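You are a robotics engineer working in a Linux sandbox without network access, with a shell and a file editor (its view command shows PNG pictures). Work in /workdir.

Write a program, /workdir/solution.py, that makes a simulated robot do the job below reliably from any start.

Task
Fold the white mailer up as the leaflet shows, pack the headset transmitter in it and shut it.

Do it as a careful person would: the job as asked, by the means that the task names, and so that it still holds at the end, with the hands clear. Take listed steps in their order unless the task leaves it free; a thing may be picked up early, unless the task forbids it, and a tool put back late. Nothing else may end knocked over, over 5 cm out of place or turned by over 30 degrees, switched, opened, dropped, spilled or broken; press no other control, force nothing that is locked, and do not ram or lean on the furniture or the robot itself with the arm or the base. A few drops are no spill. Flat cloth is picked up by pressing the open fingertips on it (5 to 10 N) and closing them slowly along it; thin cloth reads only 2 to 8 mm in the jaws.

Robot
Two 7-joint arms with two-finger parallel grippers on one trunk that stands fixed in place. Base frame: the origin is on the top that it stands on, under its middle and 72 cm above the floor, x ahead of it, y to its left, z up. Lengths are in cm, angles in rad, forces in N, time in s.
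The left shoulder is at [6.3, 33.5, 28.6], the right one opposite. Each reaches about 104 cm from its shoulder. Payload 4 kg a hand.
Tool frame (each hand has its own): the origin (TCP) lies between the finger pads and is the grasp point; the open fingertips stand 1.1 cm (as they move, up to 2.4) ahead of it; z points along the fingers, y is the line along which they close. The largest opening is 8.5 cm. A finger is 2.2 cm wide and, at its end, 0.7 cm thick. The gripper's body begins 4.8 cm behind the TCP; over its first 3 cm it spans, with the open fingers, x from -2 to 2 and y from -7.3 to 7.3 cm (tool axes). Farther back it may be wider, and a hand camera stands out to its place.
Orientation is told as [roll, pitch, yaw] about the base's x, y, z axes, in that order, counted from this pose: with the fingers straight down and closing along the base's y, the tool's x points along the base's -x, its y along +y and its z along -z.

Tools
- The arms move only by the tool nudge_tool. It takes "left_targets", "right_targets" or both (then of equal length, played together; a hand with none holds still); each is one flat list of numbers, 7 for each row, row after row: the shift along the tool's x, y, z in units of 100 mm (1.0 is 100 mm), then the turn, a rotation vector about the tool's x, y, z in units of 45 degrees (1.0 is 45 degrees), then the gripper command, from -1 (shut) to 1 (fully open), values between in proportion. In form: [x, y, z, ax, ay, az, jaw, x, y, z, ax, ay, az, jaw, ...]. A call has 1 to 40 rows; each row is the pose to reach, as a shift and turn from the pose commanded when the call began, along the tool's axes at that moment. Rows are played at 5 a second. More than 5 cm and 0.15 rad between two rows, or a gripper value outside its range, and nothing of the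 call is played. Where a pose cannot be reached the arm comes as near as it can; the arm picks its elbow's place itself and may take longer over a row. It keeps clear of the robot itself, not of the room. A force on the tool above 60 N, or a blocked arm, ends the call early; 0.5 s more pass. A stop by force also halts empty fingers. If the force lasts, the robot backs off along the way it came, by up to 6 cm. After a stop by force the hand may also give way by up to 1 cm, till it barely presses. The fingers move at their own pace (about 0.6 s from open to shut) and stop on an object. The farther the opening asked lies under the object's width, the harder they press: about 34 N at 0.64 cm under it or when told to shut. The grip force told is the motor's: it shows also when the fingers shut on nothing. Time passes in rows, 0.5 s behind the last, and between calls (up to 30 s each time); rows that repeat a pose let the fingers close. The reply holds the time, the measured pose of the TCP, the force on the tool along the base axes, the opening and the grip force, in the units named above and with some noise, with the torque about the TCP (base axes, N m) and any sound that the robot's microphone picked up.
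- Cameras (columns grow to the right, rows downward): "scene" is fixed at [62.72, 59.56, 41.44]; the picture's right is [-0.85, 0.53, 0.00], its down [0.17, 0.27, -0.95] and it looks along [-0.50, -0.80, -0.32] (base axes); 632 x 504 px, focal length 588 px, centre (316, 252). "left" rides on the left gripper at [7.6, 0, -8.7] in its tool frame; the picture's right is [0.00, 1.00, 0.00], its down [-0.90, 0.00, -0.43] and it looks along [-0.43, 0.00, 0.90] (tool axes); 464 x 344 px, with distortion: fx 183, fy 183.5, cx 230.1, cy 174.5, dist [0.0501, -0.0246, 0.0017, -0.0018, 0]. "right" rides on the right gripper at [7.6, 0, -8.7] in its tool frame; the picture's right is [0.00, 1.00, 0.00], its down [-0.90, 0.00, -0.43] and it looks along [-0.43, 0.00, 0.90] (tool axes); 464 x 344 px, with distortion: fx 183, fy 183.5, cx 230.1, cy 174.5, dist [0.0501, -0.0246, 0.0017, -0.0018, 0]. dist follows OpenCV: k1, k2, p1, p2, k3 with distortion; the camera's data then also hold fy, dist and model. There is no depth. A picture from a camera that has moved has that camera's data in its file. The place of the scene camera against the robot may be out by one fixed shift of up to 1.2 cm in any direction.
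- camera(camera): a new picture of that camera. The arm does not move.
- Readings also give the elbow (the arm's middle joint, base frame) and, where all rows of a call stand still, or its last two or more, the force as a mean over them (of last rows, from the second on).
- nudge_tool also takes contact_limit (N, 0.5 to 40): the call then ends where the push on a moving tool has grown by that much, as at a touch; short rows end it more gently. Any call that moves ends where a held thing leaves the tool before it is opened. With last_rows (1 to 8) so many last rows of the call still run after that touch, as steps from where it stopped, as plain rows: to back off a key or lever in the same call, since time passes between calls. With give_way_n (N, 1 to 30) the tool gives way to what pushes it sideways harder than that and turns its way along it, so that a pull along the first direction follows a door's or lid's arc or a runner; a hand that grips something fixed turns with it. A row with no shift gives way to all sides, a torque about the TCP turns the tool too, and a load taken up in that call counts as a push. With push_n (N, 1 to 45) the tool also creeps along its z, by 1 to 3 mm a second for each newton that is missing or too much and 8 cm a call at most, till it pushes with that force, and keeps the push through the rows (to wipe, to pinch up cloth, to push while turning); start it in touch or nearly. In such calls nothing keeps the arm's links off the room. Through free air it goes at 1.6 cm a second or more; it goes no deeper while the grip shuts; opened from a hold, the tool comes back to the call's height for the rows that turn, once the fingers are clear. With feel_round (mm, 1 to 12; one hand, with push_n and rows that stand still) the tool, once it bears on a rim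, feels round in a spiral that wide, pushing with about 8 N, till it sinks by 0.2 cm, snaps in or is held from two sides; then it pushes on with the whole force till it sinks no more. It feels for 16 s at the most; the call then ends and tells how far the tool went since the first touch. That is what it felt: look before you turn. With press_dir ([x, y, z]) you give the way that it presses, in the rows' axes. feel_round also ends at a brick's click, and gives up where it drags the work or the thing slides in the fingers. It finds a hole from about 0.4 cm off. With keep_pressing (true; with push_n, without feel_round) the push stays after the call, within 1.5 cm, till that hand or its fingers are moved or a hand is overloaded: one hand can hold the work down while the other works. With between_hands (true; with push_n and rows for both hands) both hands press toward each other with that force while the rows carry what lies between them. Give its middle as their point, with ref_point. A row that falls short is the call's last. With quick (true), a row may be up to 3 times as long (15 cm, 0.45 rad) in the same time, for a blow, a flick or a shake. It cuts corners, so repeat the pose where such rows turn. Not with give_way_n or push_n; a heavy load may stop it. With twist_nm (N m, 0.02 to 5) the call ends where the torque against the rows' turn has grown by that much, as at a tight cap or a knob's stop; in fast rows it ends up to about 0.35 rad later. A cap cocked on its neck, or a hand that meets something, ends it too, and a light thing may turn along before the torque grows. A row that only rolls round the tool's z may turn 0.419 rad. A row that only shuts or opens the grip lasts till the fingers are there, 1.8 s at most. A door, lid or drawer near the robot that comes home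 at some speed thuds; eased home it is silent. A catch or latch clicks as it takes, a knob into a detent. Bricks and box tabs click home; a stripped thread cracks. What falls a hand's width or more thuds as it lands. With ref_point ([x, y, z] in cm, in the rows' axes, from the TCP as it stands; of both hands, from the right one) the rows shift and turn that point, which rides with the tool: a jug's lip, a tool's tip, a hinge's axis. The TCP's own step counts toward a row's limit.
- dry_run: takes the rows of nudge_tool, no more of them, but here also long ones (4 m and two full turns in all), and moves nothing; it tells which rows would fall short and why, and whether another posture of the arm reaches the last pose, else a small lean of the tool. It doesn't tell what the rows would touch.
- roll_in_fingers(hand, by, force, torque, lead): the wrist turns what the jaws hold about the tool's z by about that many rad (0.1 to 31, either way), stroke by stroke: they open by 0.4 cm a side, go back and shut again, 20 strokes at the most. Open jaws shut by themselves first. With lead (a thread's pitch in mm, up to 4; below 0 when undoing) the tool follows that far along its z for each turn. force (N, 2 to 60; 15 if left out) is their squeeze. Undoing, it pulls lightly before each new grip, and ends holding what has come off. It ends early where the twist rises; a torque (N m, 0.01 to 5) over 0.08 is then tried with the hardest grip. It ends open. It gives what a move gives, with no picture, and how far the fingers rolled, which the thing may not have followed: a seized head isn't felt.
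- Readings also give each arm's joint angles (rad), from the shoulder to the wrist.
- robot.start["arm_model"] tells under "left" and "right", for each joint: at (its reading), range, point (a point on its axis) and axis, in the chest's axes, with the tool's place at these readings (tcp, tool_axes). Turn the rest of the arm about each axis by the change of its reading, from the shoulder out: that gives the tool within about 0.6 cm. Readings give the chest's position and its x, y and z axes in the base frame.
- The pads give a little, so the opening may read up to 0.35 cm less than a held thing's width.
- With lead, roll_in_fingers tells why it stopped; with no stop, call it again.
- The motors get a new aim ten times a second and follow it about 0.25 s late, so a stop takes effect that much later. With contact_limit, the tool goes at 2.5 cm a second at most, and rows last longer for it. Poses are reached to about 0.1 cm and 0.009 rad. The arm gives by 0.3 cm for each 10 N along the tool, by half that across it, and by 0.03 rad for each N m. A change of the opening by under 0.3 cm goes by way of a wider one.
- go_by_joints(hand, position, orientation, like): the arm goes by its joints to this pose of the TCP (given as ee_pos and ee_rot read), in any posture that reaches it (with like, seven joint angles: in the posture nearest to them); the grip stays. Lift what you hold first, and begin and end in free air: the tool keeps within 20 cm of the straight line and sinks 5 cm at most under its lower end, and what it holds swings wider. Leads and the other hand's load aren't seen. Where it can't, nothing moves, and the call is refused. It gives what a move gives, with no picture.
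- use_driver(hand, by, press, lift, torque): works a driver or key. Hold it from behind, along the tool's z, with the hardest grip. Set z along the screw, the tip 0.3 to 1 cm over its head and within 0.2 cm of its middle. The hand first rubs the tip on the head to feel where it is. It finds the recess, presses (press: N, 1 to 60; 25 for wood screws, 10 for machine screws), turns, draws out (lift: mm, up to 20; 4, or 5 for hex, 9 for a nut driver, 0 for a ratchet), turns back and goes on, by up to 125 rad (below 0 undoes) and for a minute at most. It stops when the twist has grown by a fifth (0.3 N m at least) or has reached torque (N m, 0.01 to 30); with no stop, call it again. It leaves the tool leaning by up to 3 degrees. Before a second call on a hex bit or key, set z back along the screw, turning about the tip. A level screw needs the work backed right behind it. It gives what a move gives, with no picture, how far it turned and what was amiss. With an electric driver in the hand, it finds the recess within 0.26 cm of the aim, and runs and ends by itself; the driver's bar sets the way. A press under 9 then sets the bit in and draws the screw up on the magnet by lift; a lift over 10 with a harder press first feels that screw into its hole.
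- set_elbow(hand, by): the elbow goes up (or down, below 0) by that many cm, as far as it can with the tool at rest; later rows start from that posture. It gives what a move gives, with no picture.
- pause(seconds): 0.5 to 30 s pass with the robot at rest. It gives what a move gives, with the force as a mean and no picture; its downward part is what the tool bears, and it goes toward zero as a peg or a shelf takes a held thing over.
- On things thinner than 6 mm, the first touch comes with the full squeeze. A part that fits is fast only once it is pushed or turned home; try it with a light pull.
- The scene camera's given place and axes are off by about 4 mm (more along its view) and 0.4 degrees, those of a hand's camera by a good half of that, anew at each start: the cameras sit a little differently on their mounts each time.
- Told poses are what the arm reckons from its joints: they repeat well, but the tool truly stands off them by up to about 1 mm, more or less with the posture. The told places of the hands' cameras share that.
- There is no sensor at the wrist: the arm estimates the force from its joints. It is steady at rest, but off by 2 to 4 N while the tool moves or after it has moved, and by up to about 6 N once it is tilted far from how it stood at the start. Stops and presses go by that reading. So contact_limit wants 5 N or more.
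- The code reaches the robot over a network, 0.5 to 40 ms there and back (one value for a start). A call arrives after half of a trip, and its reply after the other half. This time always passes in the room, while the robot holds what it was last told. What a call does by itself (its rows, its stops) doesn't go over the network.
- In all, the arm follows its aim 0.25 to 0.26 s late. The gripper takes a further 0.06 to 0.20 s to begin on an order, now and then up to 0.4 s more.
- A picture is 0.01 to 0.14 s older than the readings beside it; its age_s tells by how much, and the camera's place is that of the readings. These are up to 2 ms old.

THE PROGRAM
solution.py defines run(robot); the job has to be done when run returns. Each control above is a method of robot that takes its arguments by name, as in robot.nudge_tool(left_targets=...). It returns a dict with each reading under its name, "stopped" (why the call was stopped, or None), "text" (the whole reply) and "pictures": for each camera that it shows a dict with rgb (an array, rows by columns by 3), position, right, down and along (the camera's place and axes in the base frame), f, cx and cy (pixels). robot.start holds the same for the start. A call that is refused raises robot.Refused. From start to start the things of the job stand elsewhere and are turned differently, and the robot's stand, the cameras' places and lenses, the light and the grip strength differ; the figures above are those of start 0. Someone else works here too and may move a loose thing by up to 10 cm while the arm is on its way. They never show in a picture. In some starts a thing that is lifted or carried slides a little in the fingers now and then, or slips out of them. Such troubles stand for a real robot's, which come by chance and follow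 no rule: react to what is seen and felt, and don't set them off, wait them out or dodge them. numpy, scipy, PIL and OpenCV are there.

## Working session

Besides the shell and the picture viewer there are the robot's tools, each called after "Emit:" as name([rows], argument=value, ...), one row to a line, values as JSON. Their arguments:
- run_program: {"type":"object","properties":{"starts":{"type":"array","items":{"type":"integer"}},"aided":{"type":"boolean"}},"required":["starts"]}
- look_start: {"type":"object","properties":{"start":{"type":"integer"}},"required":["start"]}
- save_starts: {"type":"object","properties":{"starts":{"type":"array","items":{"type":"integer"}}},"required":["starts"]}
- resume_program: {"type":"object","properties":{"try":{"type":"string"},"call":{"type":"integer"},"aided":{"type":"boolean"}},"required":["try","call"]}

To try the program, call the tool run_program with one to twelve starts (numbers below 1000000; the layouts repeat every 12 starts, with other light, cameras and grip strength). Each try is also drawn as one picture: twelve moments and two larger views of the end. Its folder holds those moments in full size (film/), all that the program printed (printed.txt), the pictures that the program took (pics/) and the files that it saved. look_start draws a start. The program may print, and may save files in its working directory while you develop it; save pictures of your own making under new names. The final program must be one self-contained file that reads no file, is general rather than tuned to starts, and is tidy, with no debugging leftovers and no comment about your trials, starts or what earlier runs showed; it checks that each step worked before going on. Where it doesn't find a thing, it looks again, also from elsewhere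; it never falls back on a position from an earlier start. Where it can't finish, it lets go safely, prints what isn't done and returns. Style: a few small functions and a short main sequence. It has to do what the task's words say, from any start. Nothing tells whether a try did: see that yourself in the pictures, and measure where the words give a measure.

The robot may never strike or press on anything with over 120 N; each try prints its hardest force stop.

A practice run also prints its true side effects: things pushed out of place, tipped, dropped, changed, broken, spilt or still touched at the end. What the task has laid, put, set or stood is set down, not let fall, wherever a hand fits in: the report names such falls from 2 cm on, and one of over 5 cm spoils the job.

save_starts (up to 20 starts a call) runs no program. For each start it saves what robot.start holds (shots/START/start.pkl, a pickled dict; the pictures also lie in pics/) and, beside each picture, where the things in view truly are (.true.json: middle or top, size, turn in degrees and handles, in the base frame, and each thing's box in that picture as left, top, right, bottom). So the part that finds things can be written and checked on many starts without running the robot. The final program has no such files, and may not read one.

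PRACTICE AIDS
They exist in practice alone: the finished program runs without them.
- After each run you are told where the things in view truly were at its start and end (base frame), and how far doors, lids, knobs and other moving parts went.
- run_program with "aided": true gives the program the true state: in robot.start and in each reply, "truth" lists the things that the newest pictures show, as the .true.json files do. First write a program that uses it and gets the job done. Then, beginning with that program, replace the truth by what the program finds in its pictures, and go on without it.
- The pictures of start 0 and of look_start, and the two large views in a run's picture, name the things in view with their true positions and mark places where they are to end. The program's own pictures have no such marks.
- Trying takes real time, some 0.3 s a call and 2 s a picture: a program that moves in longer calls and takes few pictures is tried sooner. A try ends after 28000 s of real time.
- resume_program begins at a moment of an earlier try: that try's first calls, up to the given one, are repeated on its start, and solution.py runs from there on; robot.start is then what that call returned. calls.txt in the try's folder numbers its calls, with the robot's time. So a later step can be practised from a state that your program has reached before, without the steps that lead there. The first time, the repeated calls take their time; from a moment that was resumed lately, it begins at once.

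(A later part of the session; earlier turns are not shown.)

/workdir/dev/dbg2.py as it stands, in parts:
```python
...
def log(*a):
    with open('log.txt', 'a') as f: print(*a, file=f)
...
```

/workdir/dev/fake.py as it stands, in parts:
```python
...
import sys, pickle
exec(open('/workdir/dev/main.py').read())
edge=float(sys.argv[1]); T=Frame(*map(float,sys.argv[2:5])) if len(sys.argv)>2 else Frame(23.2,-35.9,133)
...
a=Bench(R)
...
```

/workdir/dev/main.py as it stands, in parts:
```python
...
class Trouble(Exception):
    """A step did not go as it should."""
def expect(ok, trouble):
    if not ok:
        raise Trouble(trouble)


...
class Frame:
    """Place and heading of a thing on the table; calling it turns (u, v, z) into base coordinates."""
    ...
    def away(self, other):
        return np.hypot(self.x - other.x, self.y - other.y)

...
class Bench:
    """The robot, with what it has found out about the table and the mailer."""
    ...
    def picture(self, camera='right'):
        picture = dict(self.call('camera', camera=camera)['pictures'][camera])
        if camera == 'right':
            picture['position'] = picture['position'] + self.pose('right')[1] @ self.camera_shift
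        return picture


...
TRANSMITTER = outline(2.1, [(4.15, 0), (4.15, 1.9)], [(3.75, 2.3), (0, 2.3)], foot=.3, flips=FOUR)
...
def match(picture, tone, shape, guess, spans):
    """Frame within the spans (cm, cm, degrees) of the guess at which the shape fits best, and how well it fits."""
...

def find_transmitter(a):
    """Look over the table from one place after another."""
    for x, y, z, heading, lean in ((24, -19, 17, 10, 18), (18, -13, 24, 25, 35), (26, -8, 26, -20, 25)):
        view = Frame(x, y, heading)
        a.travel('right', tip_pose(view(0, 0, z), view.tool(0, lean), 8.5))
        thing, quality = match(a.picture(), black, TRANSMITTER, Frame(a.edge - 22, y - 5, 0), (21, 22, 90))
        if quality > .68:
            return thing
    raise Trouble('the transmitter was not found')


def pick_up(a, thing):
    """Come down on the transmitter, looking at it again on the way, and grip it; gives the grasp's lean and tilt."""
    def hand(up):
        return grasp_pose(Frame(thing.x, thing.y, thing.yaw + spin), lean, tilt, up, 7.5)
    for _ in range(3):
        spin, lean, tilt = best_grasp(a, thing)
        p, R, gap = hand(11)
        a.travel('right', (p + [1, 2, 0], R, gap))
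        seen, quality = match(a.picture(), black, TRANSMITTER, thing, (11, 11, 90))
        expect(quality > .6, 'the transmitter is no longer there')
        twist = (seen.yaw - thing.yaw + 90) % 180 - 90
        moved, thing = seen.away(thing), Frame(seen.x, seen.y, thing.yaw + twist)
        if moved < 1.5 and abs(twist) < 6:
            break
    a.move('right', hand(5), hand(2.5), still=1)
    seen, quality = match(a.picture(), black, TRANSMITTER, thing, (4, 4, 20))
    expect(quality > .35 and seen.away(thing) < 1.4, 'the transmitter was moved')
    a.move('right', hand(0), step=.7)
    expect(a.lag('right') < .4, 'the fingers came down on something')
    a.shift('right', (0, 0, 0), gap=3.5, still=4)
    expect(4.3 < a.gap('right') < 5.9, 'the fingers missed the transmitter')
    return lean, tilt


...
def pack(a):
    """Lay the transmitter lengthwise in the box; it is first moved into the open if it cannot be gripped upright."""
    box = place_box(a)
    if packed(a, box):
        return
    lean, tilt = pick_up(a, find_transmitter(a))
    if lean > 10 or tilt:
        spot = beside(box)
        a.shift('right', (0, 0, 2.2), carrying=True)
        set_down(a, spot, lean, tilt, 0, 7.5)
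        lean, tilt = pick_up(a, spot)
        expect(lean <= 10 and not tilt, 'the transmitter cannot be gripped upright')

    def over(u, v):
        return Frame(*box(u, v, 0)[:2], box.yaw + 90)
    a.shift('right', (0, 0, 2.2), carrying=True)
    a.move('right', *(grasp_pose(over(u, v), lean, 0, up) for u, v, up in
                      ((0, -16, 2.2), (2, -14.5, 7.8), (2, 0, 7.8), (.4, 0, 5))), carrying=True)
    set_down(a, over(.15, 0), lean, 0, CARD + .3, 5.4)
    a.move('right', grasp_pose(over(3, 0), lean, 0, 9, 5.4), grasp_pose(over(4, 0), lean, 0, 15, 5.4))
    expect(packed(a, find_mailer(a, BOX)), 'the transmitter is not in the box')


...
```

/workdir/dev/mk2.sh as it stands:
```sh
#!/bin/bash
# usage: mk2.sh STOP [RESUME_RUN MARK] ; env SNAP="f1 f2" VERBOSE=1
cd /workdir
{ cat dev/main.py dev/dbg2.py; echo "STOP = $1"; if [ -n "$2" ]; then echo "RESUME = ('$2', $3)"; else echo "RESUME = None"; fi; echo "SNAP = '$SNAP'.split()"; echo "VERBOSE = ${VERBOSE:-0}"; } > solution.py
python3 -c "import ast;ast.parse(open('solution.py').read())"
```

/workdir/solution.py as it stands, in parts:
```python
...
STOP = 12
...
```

View /tmp/a.png

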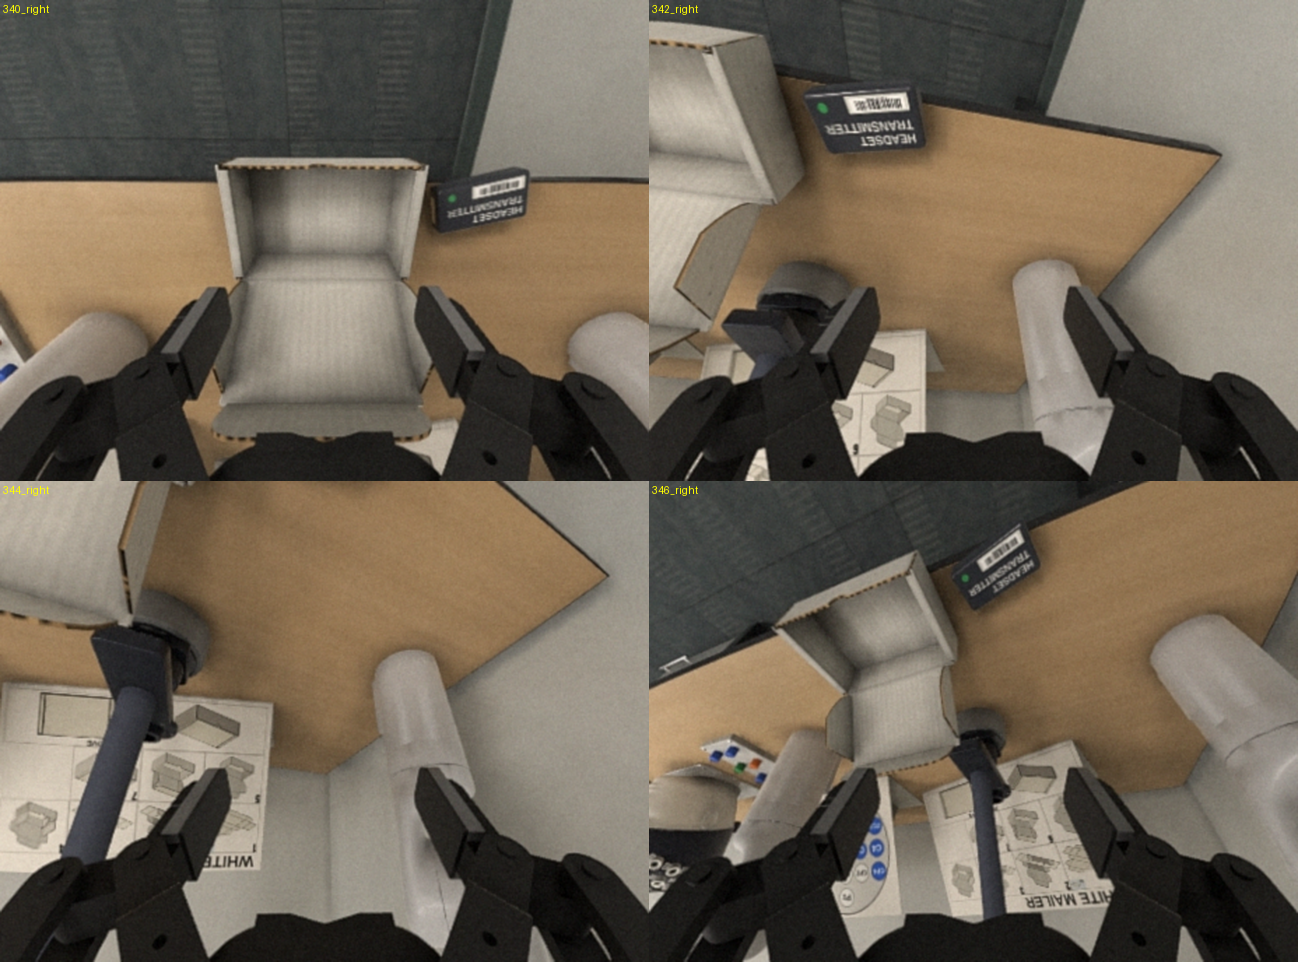

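```bash
cd /workdir && cp dev/main.py dev/bak/main_038.py && python3 - <<'E'
s=open('dev/main.py').read()
def rep(a,b):
    global s
    assert s.count(a)==1,(a,s.count(a)); s=s.replace(a,b)
rep('''def find_transmitter(a):
''','''def see_transmitter(a, guess, spans, least):
    """Where a new picture shows the transmitter, or None; at the table's edge part of it is lost against the floor."""
    thing, quality = match(a.picture(), black, TRANSMITTER, guess, spans)
    return thing if quality > least * (.72 if -1 < a.edge - thing.x < 5 else 1) else None


def find_transmitter(a):
''')
rep('''        thing, quality = match(a.picture(), black, TRANSMITTER, Frame(a.edge - 22, y - 5, 0), (21, 22, 90))
        if quality > .68:
''','''        thing = see_transmitter(a, Frame(a.edge - 22, y - 5, 0), (21, 22, 90), .68)
        if thing:
''')
rep('''        seen, quality = match(a.picture(), black, TRANSMITTER, thing, (11, 11, 90))
        expect(quality > .6, 'the transmitter is no longer there')
''','''        seen = see_transmitter(a, thing, (11, 11, 90), .6)
        expect(seen, 'the transmitter is no longer there')
''')
rep('''    seen, quality = match(a.picture(), black, TRANSMITTER, thing, (4, 4, 20))
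    expect(quality > .35 and seen.away(thing) < 1.4, 'the transmitter was moved')
''','''    seen = see_transmitter(a, thing, (4, 4, 20), .35)
    expect(seen and seen.away(thing) < 1.4, 'the transmitter was moved')
''')
rep("((0, -16, 2.2), (2, -14.5, 7.8), (2, 0, 7.8), (.4, 0, 5))","((-1, -16, 2.2), (-1, -14.5, 7.8), (2, -10, 7.8), (2, 0, 7.8), (.4, 0, 5))")
open('dev/main.py','w').write(s)
E
python3 dev/fake.py 26.7 | grep -E "^\(10"; python3 dev/fake.py 31.5 | grep -E "^\(10"
cat > dev/x8.py <<'E'

# staged slip: the fingers open when the carried thing passes y = box.y + DROP_V
_moved = Bench.move; _DROPPED = []
def _drop_move(self, h, *poses, **k):
    if k.get('carrying') and len(poses) >= 4 and not _DROPPED:
        _DROPPED.append(1)
        path = self.path(h, poses, .3)
        stop = next(p for p in path if p[0][1] > self.box.y + DROP_V)
        _moved(self, h, *[p for p in poses if p[0][1] < stop[0][1]], stop)
        _moved(self, h, (stop[0], stop[1], 6.), still=4)
        self.picture('scene')
        raise Trouble('staged slip')
    _moved(self, h, *poses, **k)
Bench.move = _drop_move
E
cat > dev/mk8.sh <<'E'
#!/bin/bash
# usage: mk8.sh RUN DROP_V [STOP]
cd /workdir; dev/mk2.sh ${3:-12} $1 10; cat dev/x8.py >> solution.py; echo "DROP_V = $2" >> solution.py
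E
chmod +x dev/mk8.sh; dev/mk8.sh 038_start91 -10.3; sed -n 217,221p runs/038_start91/calls.txt
```

```text
217 428.8 s nudge_tool
218 429.9 s nudge_tool
219 429.9 s camera
220 433.0 s nudge_tool
221 433.0 s camera
```

Emit:
resume_program(try="038_start91", call=219, aided=true)

```text
start 91: the program ran to its end; ended at 581 s after 104 calls; force stops 0; side effects: none; picture: runs/039_start91/film.png
truly, at the start (base frame, cm): white mailer middle [16.4, -8.0, 0.2], turned 83.0 degrees; white mailer inside top [16.0, -7.9, 0.3], turned 83.0 degrees; white mailer left front ear middle [22.9, -19.1, 0.2], turned to -0.0 degrees (shut 90.0, open 0.0); white mailer left inner wall middle [14.5, -24.5, 0.2], turned to 0.0 degrees (shut 90.0, open 0.0); white mailer left wall top middle [14.8, -21.7, 0.2], turned to 0.0 degrees (shut 90.0, open 0.0); white mailer left outer wall middle [15.2, -18.8, 0.2], turned to -0.0 degrees (shut 90.0, open 0.0); white mailer front wall middle [24.2, -8.9, 0.2], turned to 0.0 degrees (shut 90.0, open 0.0); white mailer left back ear middle [7.6, -17.3, 0.2], turned to 0.0 degrees (shut 90.0, open 0.0); white mailer right front ear middle [25.3, 1.3, 0.2], turned to -0.0 degrees (shut 90.0, open 0.0); white mailer back wall middle [8.7, -7.1, 0.2], turned to -0.0 degrees (shut 90.0, open 0.0)
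truly, at the end (base frame, cm): white mailer lid middle [24.0, 5.1, 5.0], turned to 91.1 degrees (shut 90.0, open 0.0); white mailer back wall middle [18.8, 5.1, 2.7], turned to 91.5 degrees (shut 90.0, open 0.0); white mailer left wall top middle [24.0, -3.0, 5.3], turned to 90.4 degrees (shut 90.0, open 0.0); white mailer right wall top middle [24.0, 13.1, 5.2], turned to 92.9 degrees (shut 90.0, open 0.0); white mailer left lid wing middle [24.0, -2.2, 3.2], turned to 88.7 degrees (shut 90.0, open 0.0); white mailer right lid wing middle [24.0, 12.3, 3.2], turned to 89.1 degrees (shut 90.0, open 0.0); white mailer left inner wall middle [24.0, -2.6, 2.7], turned to 88.8 degrees (shut 90.0, open 0.0); white mailer tuck flap middle [29.0, 5.1, 2.6], turned to 88.4 degrees (shut 90.0, open 0.0); white mailer right inner wall middle [24.0, 12.7, 2.7], turned to 86.3 degrees (shut 90.0, open 0.0); white mailer front wall middle [29.3, 5.1, 2.7], turned to 88.9 degrees (shut 90.0, open 0.0); white mailer left outer wall middle [24.0, -3.3, 2.7], turned to 89.4 degrees (shut 90.0, open 0.0); white mailer right outer wall middle [24.0, 13.4, 2.7], turned to 89.5 degrees (shut 90.0, open 0.0); cap electrode middle [11.8, 46.8, 1.8], turned 90.0 degrees; cap electrode middle [7.0, 46.8, 1.8], turned 90.0 degrees
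truly, parts that move: white mailer left front ear turns from 90 (shut) to 0 (open) degrees: -0 at the start, -50.3 to 166.7 on the way, 89.6 at the end; white mailer left inner wall turns from 90 (shut) to 0 (open) degrees: 0 at the start, -0.1 to 109 on the way, 88.8 at the end; white mailer left wall top turns from 90 (shut) to 0 (open) degrees: 0 at the start, -0.1 to 99.1 on the way, 90.4 at the end; white mailer left outer wall turns from 90 (shut) to 0 (open) degrees: -0 at the start, -0 to 90.6 on the way, 89.4 at the end; white mailer front wall turns from 90 (shut) to 0 (open) degrees: 0 at the start, 0 to 152.2 on the way, 88.9 at the end; white mailer left back ear turns from 90 (shut) to 0 (open) degrees: 0 at the start, -45.9 to 158.8 on the way, 89.4 at the end; white mailer right front ear turns from 90 (shut) to 0 (open) degrees: -0 at the start, -50.3 to 167.8 on the way, 89.4 at the end; white mailer back wall turns from 90 (shut) to 0 (open) degrees: -0 at the start, -0 to 153 on the way, 91.5 at the end
Could not pack the transmitter: staged slip
Could not pack the transmitter: stopped in row 4 (right hand): the held thing left the tool; the commanded pose is now the measured one
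```

```bash
cd /workdir && cat > dev/lg.sh <<'E'
#!/bin/bash
f=$(ls -d /workdir/runs/* | tail -1)/log.txt
grep -E "see TRANS|PACKED|PRINT|T=|!" $f | sed -E 's/lag\[[^]]*\]//; s/q4=[0-9.]+//; s/E \[[^]]*\]//; s/(LBE|LFE|RBE|RFE|BW|LLW|RLW|TF|FW|lid|LWT|RWT|LIW|RIW|LOW|ROW)=[-0-9]+ ?//g' | cut -c1-130 | tail -${1:-40}
E
chmod +x dev/lg.sh; dev/lg.sh 60
```

```text
[220] _drop_move:971 r  F1 g8.52  | M=[23.9,5.0,0.2]/90/0 
[221] see BOX 23.99 4.97 0.1 q=0.80 err 0.05 -0.03 0.1  | T=[-0.4,-22.9,1.2]/37/0
   shows PACKED False
[224] see TRANSMITTER -0.31 -22.95 37.0 q=0.91 err 0.09 -0.05 0.0  | 
[226] see TRANSMITTER -0.25 -22.99 36.1 q=0.87 err 0.15 -0.09 -0.9  | 
[228] see TRANSMITTER -0.21 -23.01 36.1 q=0.82 err 0.19 -0.11 -0.9  | 
[231] _drop_move:971 r  F3 g4.96  | T=[-0.4,-22.9,3.4]/37/0
[232] _drop_move:971 r  F2 g4.96  | T=[21.9,-12.5,2.6]/1/0
[233] _drop_move:971 r  F3 g4.96  | T=[21.9,-12.5,2.1]/1/0
[234] _drop_move:971 r  F3 g4.96  | T=[21.9,-12.4,1.6]/1/0
[235] _drop_move:971 r  F6 g4.96  | T=[21.8,-12.4,1.2]/1/0
[236] _drop_move:971 r  F3 g7.52  | T=[21.9,-12.4,1.2]/1/0
[239] see TRANSMITTER 21.88 -12.53 0.9 q=0.97 err -0.02 -0.13 -0.1  | 
[241] see TRANSMITTER 21.88 -12.58 0.9 q=0.99 err -0.02 -0.18 -0.1  | 
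[243] _drop_move:971 r  F1 g4.80  | T=[21.9,-12.5,1.2]/1/0
[244] _drop_move:971 r  F2 g4.80  | T=[21.9,-12.5,3.4]/1/0
   ! stop stopped in row 16 (right hand): the held thing left the tool; the commanded pose is now the measured one
[246] _drop_move:967 r  F1 g3.52  | T=[24.3,-9.5,1.2]/112/0
PRINT Could not pack the transmitter: staged slip
   shows PACKED False
[260] see TRANSMITTER 24.33 -9.56 -66.7 q=0.74 err 0.03 -0.06 1.3  | 
[262] see TRANSMITTER 24.54 -9.68 -68.0 q=0.61 err 0.24 -0.18 0.0  | 
[264] see TRANSMITTER 24.55 -9.58 -69.0 q=0.77 err 0.25 -0.08 -1.0  | 
[266] _drop_move:971 r  F1 g4.80  | T=[24.4,-9.4,1.2]/112/0
[267] _drop_move:971 r  F1 g4.84  | T=[24.5,-9.6,1.3]/110/1
   ! stop stopped in row 4 (right hand): the held thing left the tool; the commanded pose is now the measured one
[268] _drop_move:971 r  F1 g3.52  | T=[24.5,-9.6,1.2]/109/0
PRINT Could not pack the transmitter: stopped in row 4 (right hand): the held thing left the tool; the commanded pose is now the m
   shows PACKED False
[280] see TRANSMITTER 24.52 -9.69 -70.0 q=0.73 err 0.02 -0.09 1.0  | 
[282] see TRANSMITTER 24.71 -9.73 -70.8 q=0.62 err 0.21 -0.13 0.2  | 
[284] see TRANSMITTER 24.76 -9.72 -71.3 q=0.82 err 0.26 -0.12 -0.3  | 
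[286] _drop_move:971 r  F2 g4.80  | T=[24.7,-9.5,1.2]/109/0
[287] _drop_move:971 r  F1 g4.80  | T=[24.7,-9.5,3.4]/109/0
[288] _drop_move:971 r  F2 g4.80  | T=[24.4,5.1,6.2]/90/0
[289] _drop_move:971 r  F2 g4.80  | T=[24.1,5.2,3.2]/90/0
[290] _drop_move:971 r  F1 g4.80  | T=[24.2,5.1,2.7]/90/0
[291] _drop_move:971 r  F2 g4.80  | T=[24.2,5.2,2.3]/90/0
[292] _drop_move:971 r  F1 g4.80  | T=[24.2,5.2,1.8]/90/0
[293] _drop_move:971 r  F1 g5.40  | T=[24.2,5.2,1.5]/90/0
   shows PACKED True
   ! stop stopped in row 1 (left hand): the held thing left the tool; the commanded pose is now the measured one
[317] _drop_move:971 l  F1 g5.36  | T=[24.2,5.3,1.5]/90/0
   ! stop stopped in row 2 (right hand): the held thing left the tool; the commanded pose is now the measured one
[319] _drop_move:971 r  F1 g6.00  | T=[24.3,5.3,1.5]/90/0
```

```bash
cd /workdir; grep "mark 10" runs/038_start77/log.txt; dev/mk8.sh 038_start77 -5.5
```

```text
=== mark 10 pack the transmitter call 224 t 442.9 shift [-0.29 -0.07  0.5 ] 20:32:57
```

Emit:
resume_program(try="038_start77", call=224, aided=true)

```text
start 77: the program ran to its end; ended at 550 s after 99 calls; force stops 0; side effects: headset transmitter was let fall 3 cm into its place; picture: runs/040_start77/film.png
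truly, at the start (base frame, cm): white mailer middle [17.4, -9.5, 0.2], turned 95.0 degrees; headset transmitter middle [16.7, -32.1, 1.2], turned -180.0 degrees; white mailer inside top [17.0, -9.5, 0.3], turned 95.0 degrees; white mailer left inner wall middle [19.0, -26.0, 0.2], turned to 0.0 degrees (shut 90.0, open 0.0); white mailer left wall top middle [18.7, -23.2, 0.2], turned to 0.0 degrees (shut 90.0, open 0.0); white mailer left front ear middle [26.0, -19.0, 0.2], turned to -0.0 degrees (shut 90.0, open 0.0); white mailer left outer wall middle [18.5, -20.4, 0.2], turned to -0.0 degrees (shut 90.0, open 0.0); white mailer left back ear middle [10.8, -20.4, 0.2], turned to 0.0 degrees (shut 90.0, open 0.0); white mailer left lid wing middle [2.8, -20.0, 0.2], turned to 0.0 degrees (shut 90.0, open 0.0); white mailer front wall middle [25.1, -8.8, 0.2], turned to 0.0 degrees (shut 90.0, open 0.0); white mailer back wall middle [9.6, -10.2, 0.2], turned to -0.0 degrees (shut 90.0, open 0.0); white mailer right front ear middle [24.1, 1.4, 0.2], turned to -0.0 degrees (shut 90.0, open 0.0)
truly, at the end (base frame, cm): white mailer middle [24.4, 5.0, 0.2], turned 90.0 degrees; headset transmitter middle [26.4, 0.9, 4.0], turned -90.0 degrees; white mailer inside top [24.0, 5.0, 0.3], turned 90.0 degrees; white mailer left lid wing middle [18.1, -2.2, 10.7], turned to 88.7 degrees (shut 90.0, open 0.0); white mailer tuck flap middle [15.6, 5.0, 16.2], turned to 60.7 degrees (shut 90.0, open 0.0); white mailer left wall top middle [24.4, -3.0, 5.3], turned to 89.4 degrees (shut 90.0, open 0.0); white mailer lid middle [16.5, 5.0, 9.8], turned to -20.0 degrees (shut 90.0, open 0.0); white mailer left outer wall middle [24.4, -3.3, 2.7], turned to 89.4 degrees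 (shut 90.0, open 0.0); white mailer right wall top middle [24.4, 13.1, 5.2], turned to 93.4 degrees (shut 90.0, open 0.0); white mailer right outer wall middle [24.4, 13.4, 2.7], turned to 89.4 degrees (shut 90.0, open 0.0); white mailer right lid wing middle [18.1, 12.3, 10.7], turned to 88.5 degrees (shut 90.0, open 0.0); white mailer right inner wall middle [24.4, 12.7, 2.7], turned to 85.8 degrees (shut 90.0, open 0.0); cap electrode middle [16.8, 41.8, 1.8], turned 90.0 degrees; white mailer front wall middle [29.6, 5.0, 2.7], turned to 89.9 degrees (shut 90.0, open 0.0); cap electrode middle [16.8, 46.2, 1.8], turned 90.0 degrees; white mailer back wall middle [18.9, 5.0, 2.7], turned to 84.8 degrees (shut 90.0, open 0.0)
truly, parts that move: white mailer left inner wall turns from 90 (shut) to 0 (open) degrees: 0 at the start, 0 to 108.9 on the way, 89.8 at the end; white mailer left wall top turns from 90 (shut) to 0 (open) degrees: 0 at the start, 0 to 99.3 on the way, 89.4 at the end; white mailer left front ear turns from 90 (shut) to 0 (open) degrees: -0 at the start, -50.1 to 163.3 on the way, 89.4 at the end; white mailer left outer wall turns from 90 (shut) to 0 (open) degrees: -0 at the start, -0 to 90.6 on the way, 89.4 at the end; white mailer left back ear turns from 90 (shut) to 0 (open) degrees: 0 at the start, -47.4 to 160.8 on the way, 89.4 at the end; white mailer left lid wing turns from 90 (shut) to 0 (open) degrees: 0 at the start, 0 to 153.8 on the way, 88.7 at the end; white mailer front wall turns from 90 (shut) to 0 (open) degrees: 0 at the start, 0 to 152.2 on the way, 89.9 at the end; white mailer back wall turns from 90 (shut) to 0 (open) degrees: -0 at the start, -0 to 153.3 on the way, 84.8 at the end
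Could not pack the transmitter: staged slip
Could not pack the transmitter: the transmitter was not found
Could not pack the transmitter: the transmitter was not found
Could not pack the transmitter: the transmitter was not found
Could not pack the transmitter: the transmitter was not found
GAVE UP
```

```bash
cd /workdir && dev/lg.sh 200 | sed -n '/staged/,$p;' | head -24; dev/lg.sh 200 | grep -B3 staged
```

```text
PRINT Could not pack the transmitter: staged slip
   shows PACKED False
[264] see TRANSMITTER 25.72 -1.52 -0.4 q=0.45 err -0.68 -2.42 89.6  | 
[266] see TRANSMITTER -3.04 -0.19 51.3 q=0.44 err -29.44 -1.09 -38.7  | 
[268] see TRANSMITTER -3.64 0.57 63.5 q=0.54 err -30.04 -0.33 -26.5  | 
PRINT Could not pack the transmitter: the transmitter was not found
   shows PACKED False
[280] see TRANSMITTER 25.64 -1.45 -0.7 q=0.47 err -0.76 -2.35 89.3  | 
[282] see TRANSMITTER 1.24 -2.36 13.7 q=0.46 err -25.16 -3.26 -76.3  | 
[284] see TRANSMITTER -3.55 0.63 65.3 q=0.54 err -29.95 -0.27 -24.7  | 
PRINT Could not pack the transmitter: the transmitter was not found
   shows PACKED False
[296] see TRANSMITTER 25.68 -1.48 -0.7 q=0.43 err -0.72 -2.38 89.3  | 
[298] see TRANSMITTER 1.37 -2.35 14.3 q=0.46 err -25.03 -3.25 -75.7  | 
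[300] see TRANSMITTER -3.45 0.51 63.5 q=0.53 err -29.85 -0.39 -26.5  | 
PRINT Could not pack the transmitter: the transmitter was not found
   shows PACKED False
[312] see TRANSMITTER 25.70 -1.45 -0.7 q=0.45 err -0.70 -2.35 89.3  | 
[314] see TRANSMITTER 1.24 -2.32 13.7 q=0.48 err -25.16 -3.22 -76.3  | 
[316] see TRANSMITTER 25.85 0.33 2.2 q=0.54 err -0.55 -0.57 -87.8  | 
PRINT Could not pack the transmitter: the transmitter was not found
PRINT GAVE UP
[249] _drop_move:971 r  F2 g4.80  | T=[22.3,-12.5,3.4]/-179/0
[250] _drop_move:967 r  F2 g4.80  | T=[26.4,-0.2,8.9]/-90/0
[251] _drop_move:968 r  F1 g6.01  | M=[24.4,5.0,0.2]/90/0 T=[26.4,0.9,4.0]/-90/40
PRINT Could not pack the transmitter: staged slip
```

```bash
cd /workdir && wc -l dev/main.py && sed -n 1,330p dev/main.py
```

```text
846 dev/main.py
"""Fold the white mailer as its leaflet shows, pack the headset transmitter in it and shut it.

The flat blank is slid to the table's edge, where a finger can get under its flaps. One hand holds the
card while the other folds; each crease is bent far past square, since it springs back.
Places on the mailer are (u, v, z): u toward its front wall, v along it, z up from the table, in cm.
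Angles are in degrees. A pose is (position of the TCP, tool axes, opening).
"""
import itertools
import re

import cv2
import numpy as np
from scipy.spatial.transform import Rotation as Rot

DOWN = np.diag([-1., 1., -1.])
HAND = {1: 'left', -1: 'right'}
SHOULDER = {'left': np.array([6.3, 33.5, 28.6]), 'right': np.array([6.3, -33.5, 28.6])}
WRIST = 31.
# Balls (x, y, z, radius) that cover the finger links, the cameras and the wrist, in the tool's frame.
BALLS = np.array([[0, 5.5, -6.5, 2], [0, -5.5, -6.5, 2], [7.6, 0, -8.7, 3], [-3.5, 0, -10, 2.5],
                  [-4, 0, -19, 4.6], [0, 0, -WRIST, 6]])

CARD = .3
RIM = 5.38
LID_HINGE = np.array([-5.25, 5.2])


class Trouble(Exception):
    """A step did not go as it should."""


def expect(ok, trouble):
    if not ok:
        raise Trouble(trouble)


# ---------------------------------------------------------------- geometry

def turn(axis, degrees):
    return Rot.from_euler(axis, degrees, degrees=True).as_matrix()


def polar(degrees):
    return np.array([np.cos(np.radians(degrees)), np.sin(np.radians(degrees))])


class Frame:
    """Place and heading of a thing on the table; calling it turns (u, v, z) into base coordinates."""

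    def __init__(self, x, y, yaw):
        self.x, self.y, self.yaw = x, y, yaw

    def __call__(self, *p):
        return np.array([self.x, self.y, 0.]) + turn('z', self.yaw) @ np.array(p, float)

    def away(self, other):
        return np.hypot(self.x - other.x, self.y - other.y)

    def tool(self, camera, forward=0., left=0.):
        """Axes of a hand with its camera toward that bearing and its wrist leaning toward +u and +v."""
        return turn('z', self.yaw) @ turn('y', forward) @ turn('x', -left) @ turn('z', camera + 180) @ DOWN


def finger_reach(gap):
    """How far the fingertips stand ahead of the TCP at this opening."""
    return np.sqrt(5.75 ** 2 - (gap / 2 - .57) ** 2) - 3.32


def tip_pose(p, R, gap=0., x=0., y=0.):
    """Pose that puts the point (x, y) of the fingertips' plane at p."""
    return p - R @ np.array([x, y, finger_reach(gap)]), R, gap


def resting(p, R, gap=0.):
    """Pose that puts the lowest edge or corner of the fingertips at p."""
    x, y = -np.sign(R[2, :2].round(3))
    return tip_pose(p, R, gap, 1.1 * x, (.7 + gap / 2) * y)


def behind(angle, r):
    """Point of a flap's outer face, r from its crease, as (outward, up)."""
    return r * polar(angle) + CARD / 2 * polar(angle - 90) + [0, CARD / 2]


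def on_tuck(lid, tuck, r):
    """Point of the tuck flap, r from its crease, as (u, z)."""
    return LID_HINGE + 10 * polar(90 - lid) + r * polar(90 - lid - tuck)


def posture(h, p, R):
    """Joint angles near those with which the arm reaches this pose with its elbow up."""
    x, y, _ = p - WRIST * R[:, 2] - SHOULDER[h]
    azimuth, inward = np.arctan2(y, x), .4 * (p[1] < -12)
    twist = (np.arctan2(R[1, 0], R[0, 0]) - azimuth + np.pi) % (2 * np.pi) - np.pi
    return [azimuth + inward, .4, inward, 2., 0., .9, twist]


# ---------------------------------------------------------------- the robot

class Bench:
    """The robot, with what it has found out about the table and the mailer."""

    def __init__(self, robot):
        self.robot, self.now, self.clicks = robot, dict(robot.start), 0
        self.aim = {h: (*self.pose(h), min(self.gap(h), 8.5)) for h in SHOULDER}
        self.camera_shift = np.zeros(3)
        self.box = self.edge = self.wall = None
        self.raised = set()

    def call(self, name, **args):
        reply = getattr(self.robot, name)(**args)
        self.now.update(reply)
        self.clicks += 'click' in reply['text']
        return reply

    def pose(self, h):
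        return np.array(self.now[h + '_ee_pos']), Rot.from_euler('xyz', self.now[h + '_ee_rot']).as_matrix() @ DOWN

    def gap(self, h):
        return self.now[h + '_finger_gap']

    def lag(self, h):
        """How far the hand is held back from its aim; the arm gives 1 cm for about 25 N."""
        return np.linalg.norm(self.pose(h)[0] - self.aim[h][0])

    def take_stock(self, *hands):
        """Count further moves from where these hands truly are."""
        for h in hands:
            self.aim[h] = (*self.pose(h), self.aim[h][2])

    def path(self, h, poses, step):
        (p, R, _), path = self.aim[h], []
        for q, Q, gap in poses:
            spin = Rot.from_matrix(R.T @ Q).as_rotvec()
            n = max(1, int(np.ceil(max(np.linalg.norm(q - p) / step, np.linalg.norm(spin) / .14) - 1e-6)))
            path += [(p + (q - p) * k, R @ Rot.from_rotvec(spin * k).as_matrix(), gap) for k in np.arange(1, n + 1) / n]
            p, R = q, Q
        return path

    def move(self, h, *poses, step=3., still=0, carrying=False):
        """Go through the poses, step cm a row, and stay for some rows."""
        path = self.path(h, poses + poses[-1:] * still, step)
        while path:
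            part, path, (p, R, _) = path[:40], path[40:], self.aim[h]
            rows = [[*R.T @ (q - p) / 10, *Rot.from_matrix(R.T @ Q).as_rotvec() * 4 / np.pi, gap / 4.25 - 1] for q, Q, gap in part]
            reply = self.call('nudge_tool', **{h + '_targets': np.ravel(rows).tolist()})
            why, self.aim[h] = reply['stopped'] or '', part[-1]
            if why or 'out of reach' in reply['text']:
                short, held = self.lag(h), {g: self.aim[g] for g in SHOULDER if g != h and self.lag(g) > .2}
                self.take_stock(*SHOULDER if why else [h])
                if 'left the tool' in why and not carrying:
                    for other, pose in held.items():
                        self.move(other, pose)
                    path = self.path(h, part[int(re.search(r'row (\d+)', why).group(1)) - 1:] + path, step)
                else:
                    expect(not why and short < 1, why or f'the {h} hand cannot reach')

    def shift(self, h, by, gap=None, **how):
        p, R, now = self.aim[h]
        self.move(h, (p + by, R, now if gap is None else gap), **how)

    def travel(self, h, pose):
        """Go to a pose through free air; by the joints if the hand has to turn far or the elbow leans toward the wall."""
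        p, R, _ = pose
        like, spin = posture(h, p, R), Rot.from_matrix(R.T @ self.aim[h][1]).magnitude()
        leaning = p[1] < -12 and self.now[h + '_joint angles'][2] < 0
        if leaning or max(spin, abs(like[6] - posture(h, *self.aim[h][:2])[6])) > 1.9:
            reply = self.call('go_by_joints', hand=h, position=p.tolist(), like=like,
                              orientation=Rot.from_matrix(R @ DOWN).as_euler('xyz').tolist())
            self.take_stock(h)
            expect(not reply['stopped'], reply['stopped'])
        self.move(h, pose, still=1)
        self.take_stock(h)

    def picture(self, camera='right'):
        picture = dict(self.call('camera', camera=camera)['pictures'][camera])
        if camera == 'right':
            picture['position'] = picture['position'] + self.pose('right')[1] @ self.camera_shift
        return picture


def press(a, h, spot, R, gap, depth):
    """Hold the card down with the fingertips."""
    a.move(h, resting(spot + [0, 0, 8], R, gap), resting(spot + [0, 0, 1], R, gap))
    a.move(h, resting(spot - [0, 0, depth], R, gap), step=.5)
    expect(.3 < a.lag(h) < depth + .5, 'the fingers did not come to bear on the card')


def pinch(a, h, *way, thick):
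    """Go along the way with open fingers and shut them at its end, on card of about this thickness."""
    a.move(h, *way, still=1)
    a.move(h, (way[-1][0] + way[-1][1][:, 2] * (finger_reach(way[-1][2]) - finger_reach(0)), way[-1][1], 0.), still=4)
    expect(abs(a.gap(h) - thick) < .18, 'the fingers did not close on the card')


def let_go(a, h, by=6.):
    """Open the fingers a little and draw them back."""
    p, R, _ = a.aim[h]
    gap = min(max(a.gap(h) + 1., 3.5), 8.5)
    a.move(h, (p, R, gap), still=2)
    a.move(h, (p - by * R[:, 2], R, gap))


def park_left(a):
    a.travel('left', tip_pose(np.array([43., 33., 18.]), Frame(0, 0, 0).tool(0, 20), a.aim['left'][2]))


# ---------------------------------------------------------------- seeing

def outline(z, *lines, foot=None, flips=((1, 1), (1, -1))):
    """Points (u, v, z, foot) along an edge, each with the direction that leads off the thing, to the lines' right."""
    rows = []
    for line, flip in itertools.product(lines, flips):
        for p, q in zip(np.array(line[:-1]), np.array(line[1:])):
            n, way = int(np.linalg.norm(q - p) / .8) + 1, (q - p) / np.linalg.norm(q - p)
            rows += [(*(p + (q - p) * k) * flip, z, z if foot is None else foot, way[1] * flip[0], -way[0] * flip[1])
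                     for k in (np.arange(n) + .5) / n]
    return np.array(rows)


FOUR = ((1, 1), (1, -1), (-1, 1), (-1, -1))
FLAPS = outline(CARD, [(5.3, 8.6), (5.3, 13.4)], [(4.9, 14.2), (4.65, 18.85), (3.8, 18.85)], [(1.7, 18.85), (0, 18.85)],
                [(3.8, 7.9), (3.8, 7.45), (1.65, 7.45), (1.65, 7.9), (3.8, 7.9)], flips=FOUR)
WINGS = outline(CARD, [(-11.5, 9.1), (-12.8, 10.1), (-15, 11.35), (-17.3, 11.35)])
BLANK = np.r_[FLAPS, WINGS, outline(CARD, [(10.2, 1.2), (10.2, 8)]),
              outline(CARD, [(10.05, 8), (10.05, 10.3), (8.55, 12.8), (5.5, 12.8)], flips=FOUR)]
FRONT = outline(5.15, [(5.32, 1.2), (5.32, 8.2)], foot=.1)
BOX = np.r_[FRONT, outline(5.25, [(5.3, 8.42), (-2.5, 8.42)], foot=.1),
            outline(5.15, [(5.1, 1.2), (5.1, 7.2)], [(5.4, 7.2), (5.4, 1.2)])]
TRANSMITTER = outline(2.1, [(4.15, 0), (4.15, 1.9)], [(3.75, 2.3), (0, 2.3)], foot=.3, flips=FOUR)
TABLE_FRONT = outline(0, [(0, 0), (0, 30)], flips=FOUR[:1])
TABLE_CORNER = np.r_[TABLE_FRONT, outline(0, [(-14, 0), (0, 0)], flips=FOUR[:1])]


def half(shape, side):
    return shape[side * shape[:, 1] > 0]


def wood(picture, cast=1.):
    """How orange each pixel is, in a light whose red is that many times its blue."""
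    red, _, blue = np.moveaxis(cv2.GaussianBlur(picture['rgb'].astype(np.float32), (0, 0), .7), -1, 0)
    return np.clip(2.5 * (red - cast * blue) / np.percentile(red, 85), 0, None)


def white(picture):
    red, _, blue = np.moveaxis(picture['rgb'].astype(np.float32), -1, 0)
    level = np.percentile(blue, 92)
    return blue / level - np.minimum(wood(picture, np.median((red / (blue + 1))[blue >= level])), .5) / 2


def black(picture):
    """How dark and colourless each pixel is; the part of the picture that shows the hand's own fingers is left out."""
    red = cv2.morphologyEx(picture['rgb'][..., 0].astype(np.float32), cv2.MORPH_OPEN, np.ones((5, 5)))
    shade = -np.minimum(red / np.percentile(red, 85), .6) - np.minimum(wood(picture), .5)
    down, across = np.indices(red.shape) - np.array([picture['cy'], picture['cx']])[:, None, None]
    return np.where(down < np.where(abs(across) < 50, 110, 22), shade, np.nan)


def sample(picture, shade, points):
    """Values of a map of the picture at these places of the room; NaN where they are out of view."""
    axes = np.array([picture[name] for name in ('right', 'down', 'along')])
    x, y, depth = np.moveaxis((points - picture['position']) @ axes.T, -1, 0)
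    x, y = x / np.maximum(depth, 1), y / np.maximum(depth, 1)
    k1, k2, p1, p2, k3 = picture['dist']
    r = np.minimum(x * x + y * y, 3)
    bulge = 1 + r * (k1 + r * (k2 + r * k3))
    column = picture['cx'] + picture['f'] * (x * bulge + 2 * p1 * x * y + p2 * (r + 2 * x * x))
    row = picture['cy'] + picture['fy'] * (y * bulge + 2 * p2 * x * y + p1 * (r + 2 * y * y))
    return cv2.remap(np.float32(shade), np.float32(column), np.float32(row), cv2.INTER_LINEAR, borderValue=np.nan)


def fit(picture, shade, shape, places, width=.25):
    """For each place (x, y, yaw), how clearly the shade drops across the shape's edge: nearly 1 at best."""
    x, y, yaw = np.transpose(places)[..., None]
    u, v, top, foot, du, dv = shape.T
    spin = np.exp(1j * np.radians(yaw))
    at, off = x + 1j * y + spin * (u + 1j * v), spin * (du + 1j * dv)
    view = complex(*picture['position'][:2]) - at
    z = np.where((view / off).real > 0, foot, top)
    off = off * width * np.hypot(np.abs(view), picture['position'][2] - z).clip(25) / 28
    inside, outside = (sample(picture, shade, np.stack([p.real, p.imag, z], -1)) for p in (at - off, at + off))
    return np.nan_to_num(np.tanh((inside - outside) / .25)).mean(1)


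def match(picture, tone, shape, guess, spans):
    """Frame within the spans (cm, cm, degrees) of the guess at which the shape fits best, and how well it fits."""
    shade, best = tone(picture), np.array([[guess.x, guess.y, guess.yaw]])
    unit = np.array([1, 1, 60 / np.abs(shape[:, :2]).max()])
    spans = spans / unit
    for step, width, keep in ((1, .8, 80), (.4, .4, 20), (.15, .2, 2), (.04, .13, 1)):
        around = list(itertools.product(*(np.arange(-n, n + 1) for n in np.round(spans / step))))
        places = (best[:, None] + step * unit * around).reshape(-1, 3)
        scores = [fit(picture, shade, shape, part, width) for part in np.array_split(places, len(places) // 2000 + 1)]
        best, spans = places[np.argsort(-np.concatenate(scores))[:keep]], np.minimum(spans, step)
    return Frame(*best[0]), fit(picture, shade, shape, best)[0]


def shows(picture, shape, at, width):
    return fit(picture, white(picture), shape, [(at.x, at.y, at.yaw)], width)[0]


def find_mailer(a, shape, camera=0):
    """Look down on the mailer, again from higher up if it is not found and from above it if it has moved."""
    height = 17
    for _ in range(4):
        a.travel('right', tip_pose(a.box(polar(camera)[0], 0, height), a.box.tool(camera), 8.5))
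        box, quality = match(a.picture(), white, shape, a.box, (13, 16, 45))
        if quality < .52:
            height += 5
            continue
        moved, a.box, height = box.away(a.box), box, 17
        if moved < 4:
            return box
    raise Trouble('the mailer was not found')


def survey(a):
    """Find the table's front edge, and its right end, behind which a wall may stand."""
    base = Frame(0, 0, 0)
    corner, quality = match(a.picture(), wood, TABLE_CORNER, Frame(30, -45, 0), (12, 12, 3))
    park_left(a)
    if quality < .6:
        a.travel('right', tip_pose(np.array([33., -21., 22.]), base.tool(0), 8.5))
        corner, quality = match(a.picture(), wood, TABLE_CORNER, Frame(30, -45, 0), (15, 20, 3))
    expect(quality > .5, "the table's corner was not found")
    a.edge, a.wall, a.box = corner.x, corner.y, Frame(corner.x - 12, 0, 0)


def true_up_camera(a):
    """Look at the blank from two opposite sides: its size tells the camera's height, the difference its sideways error."""
```

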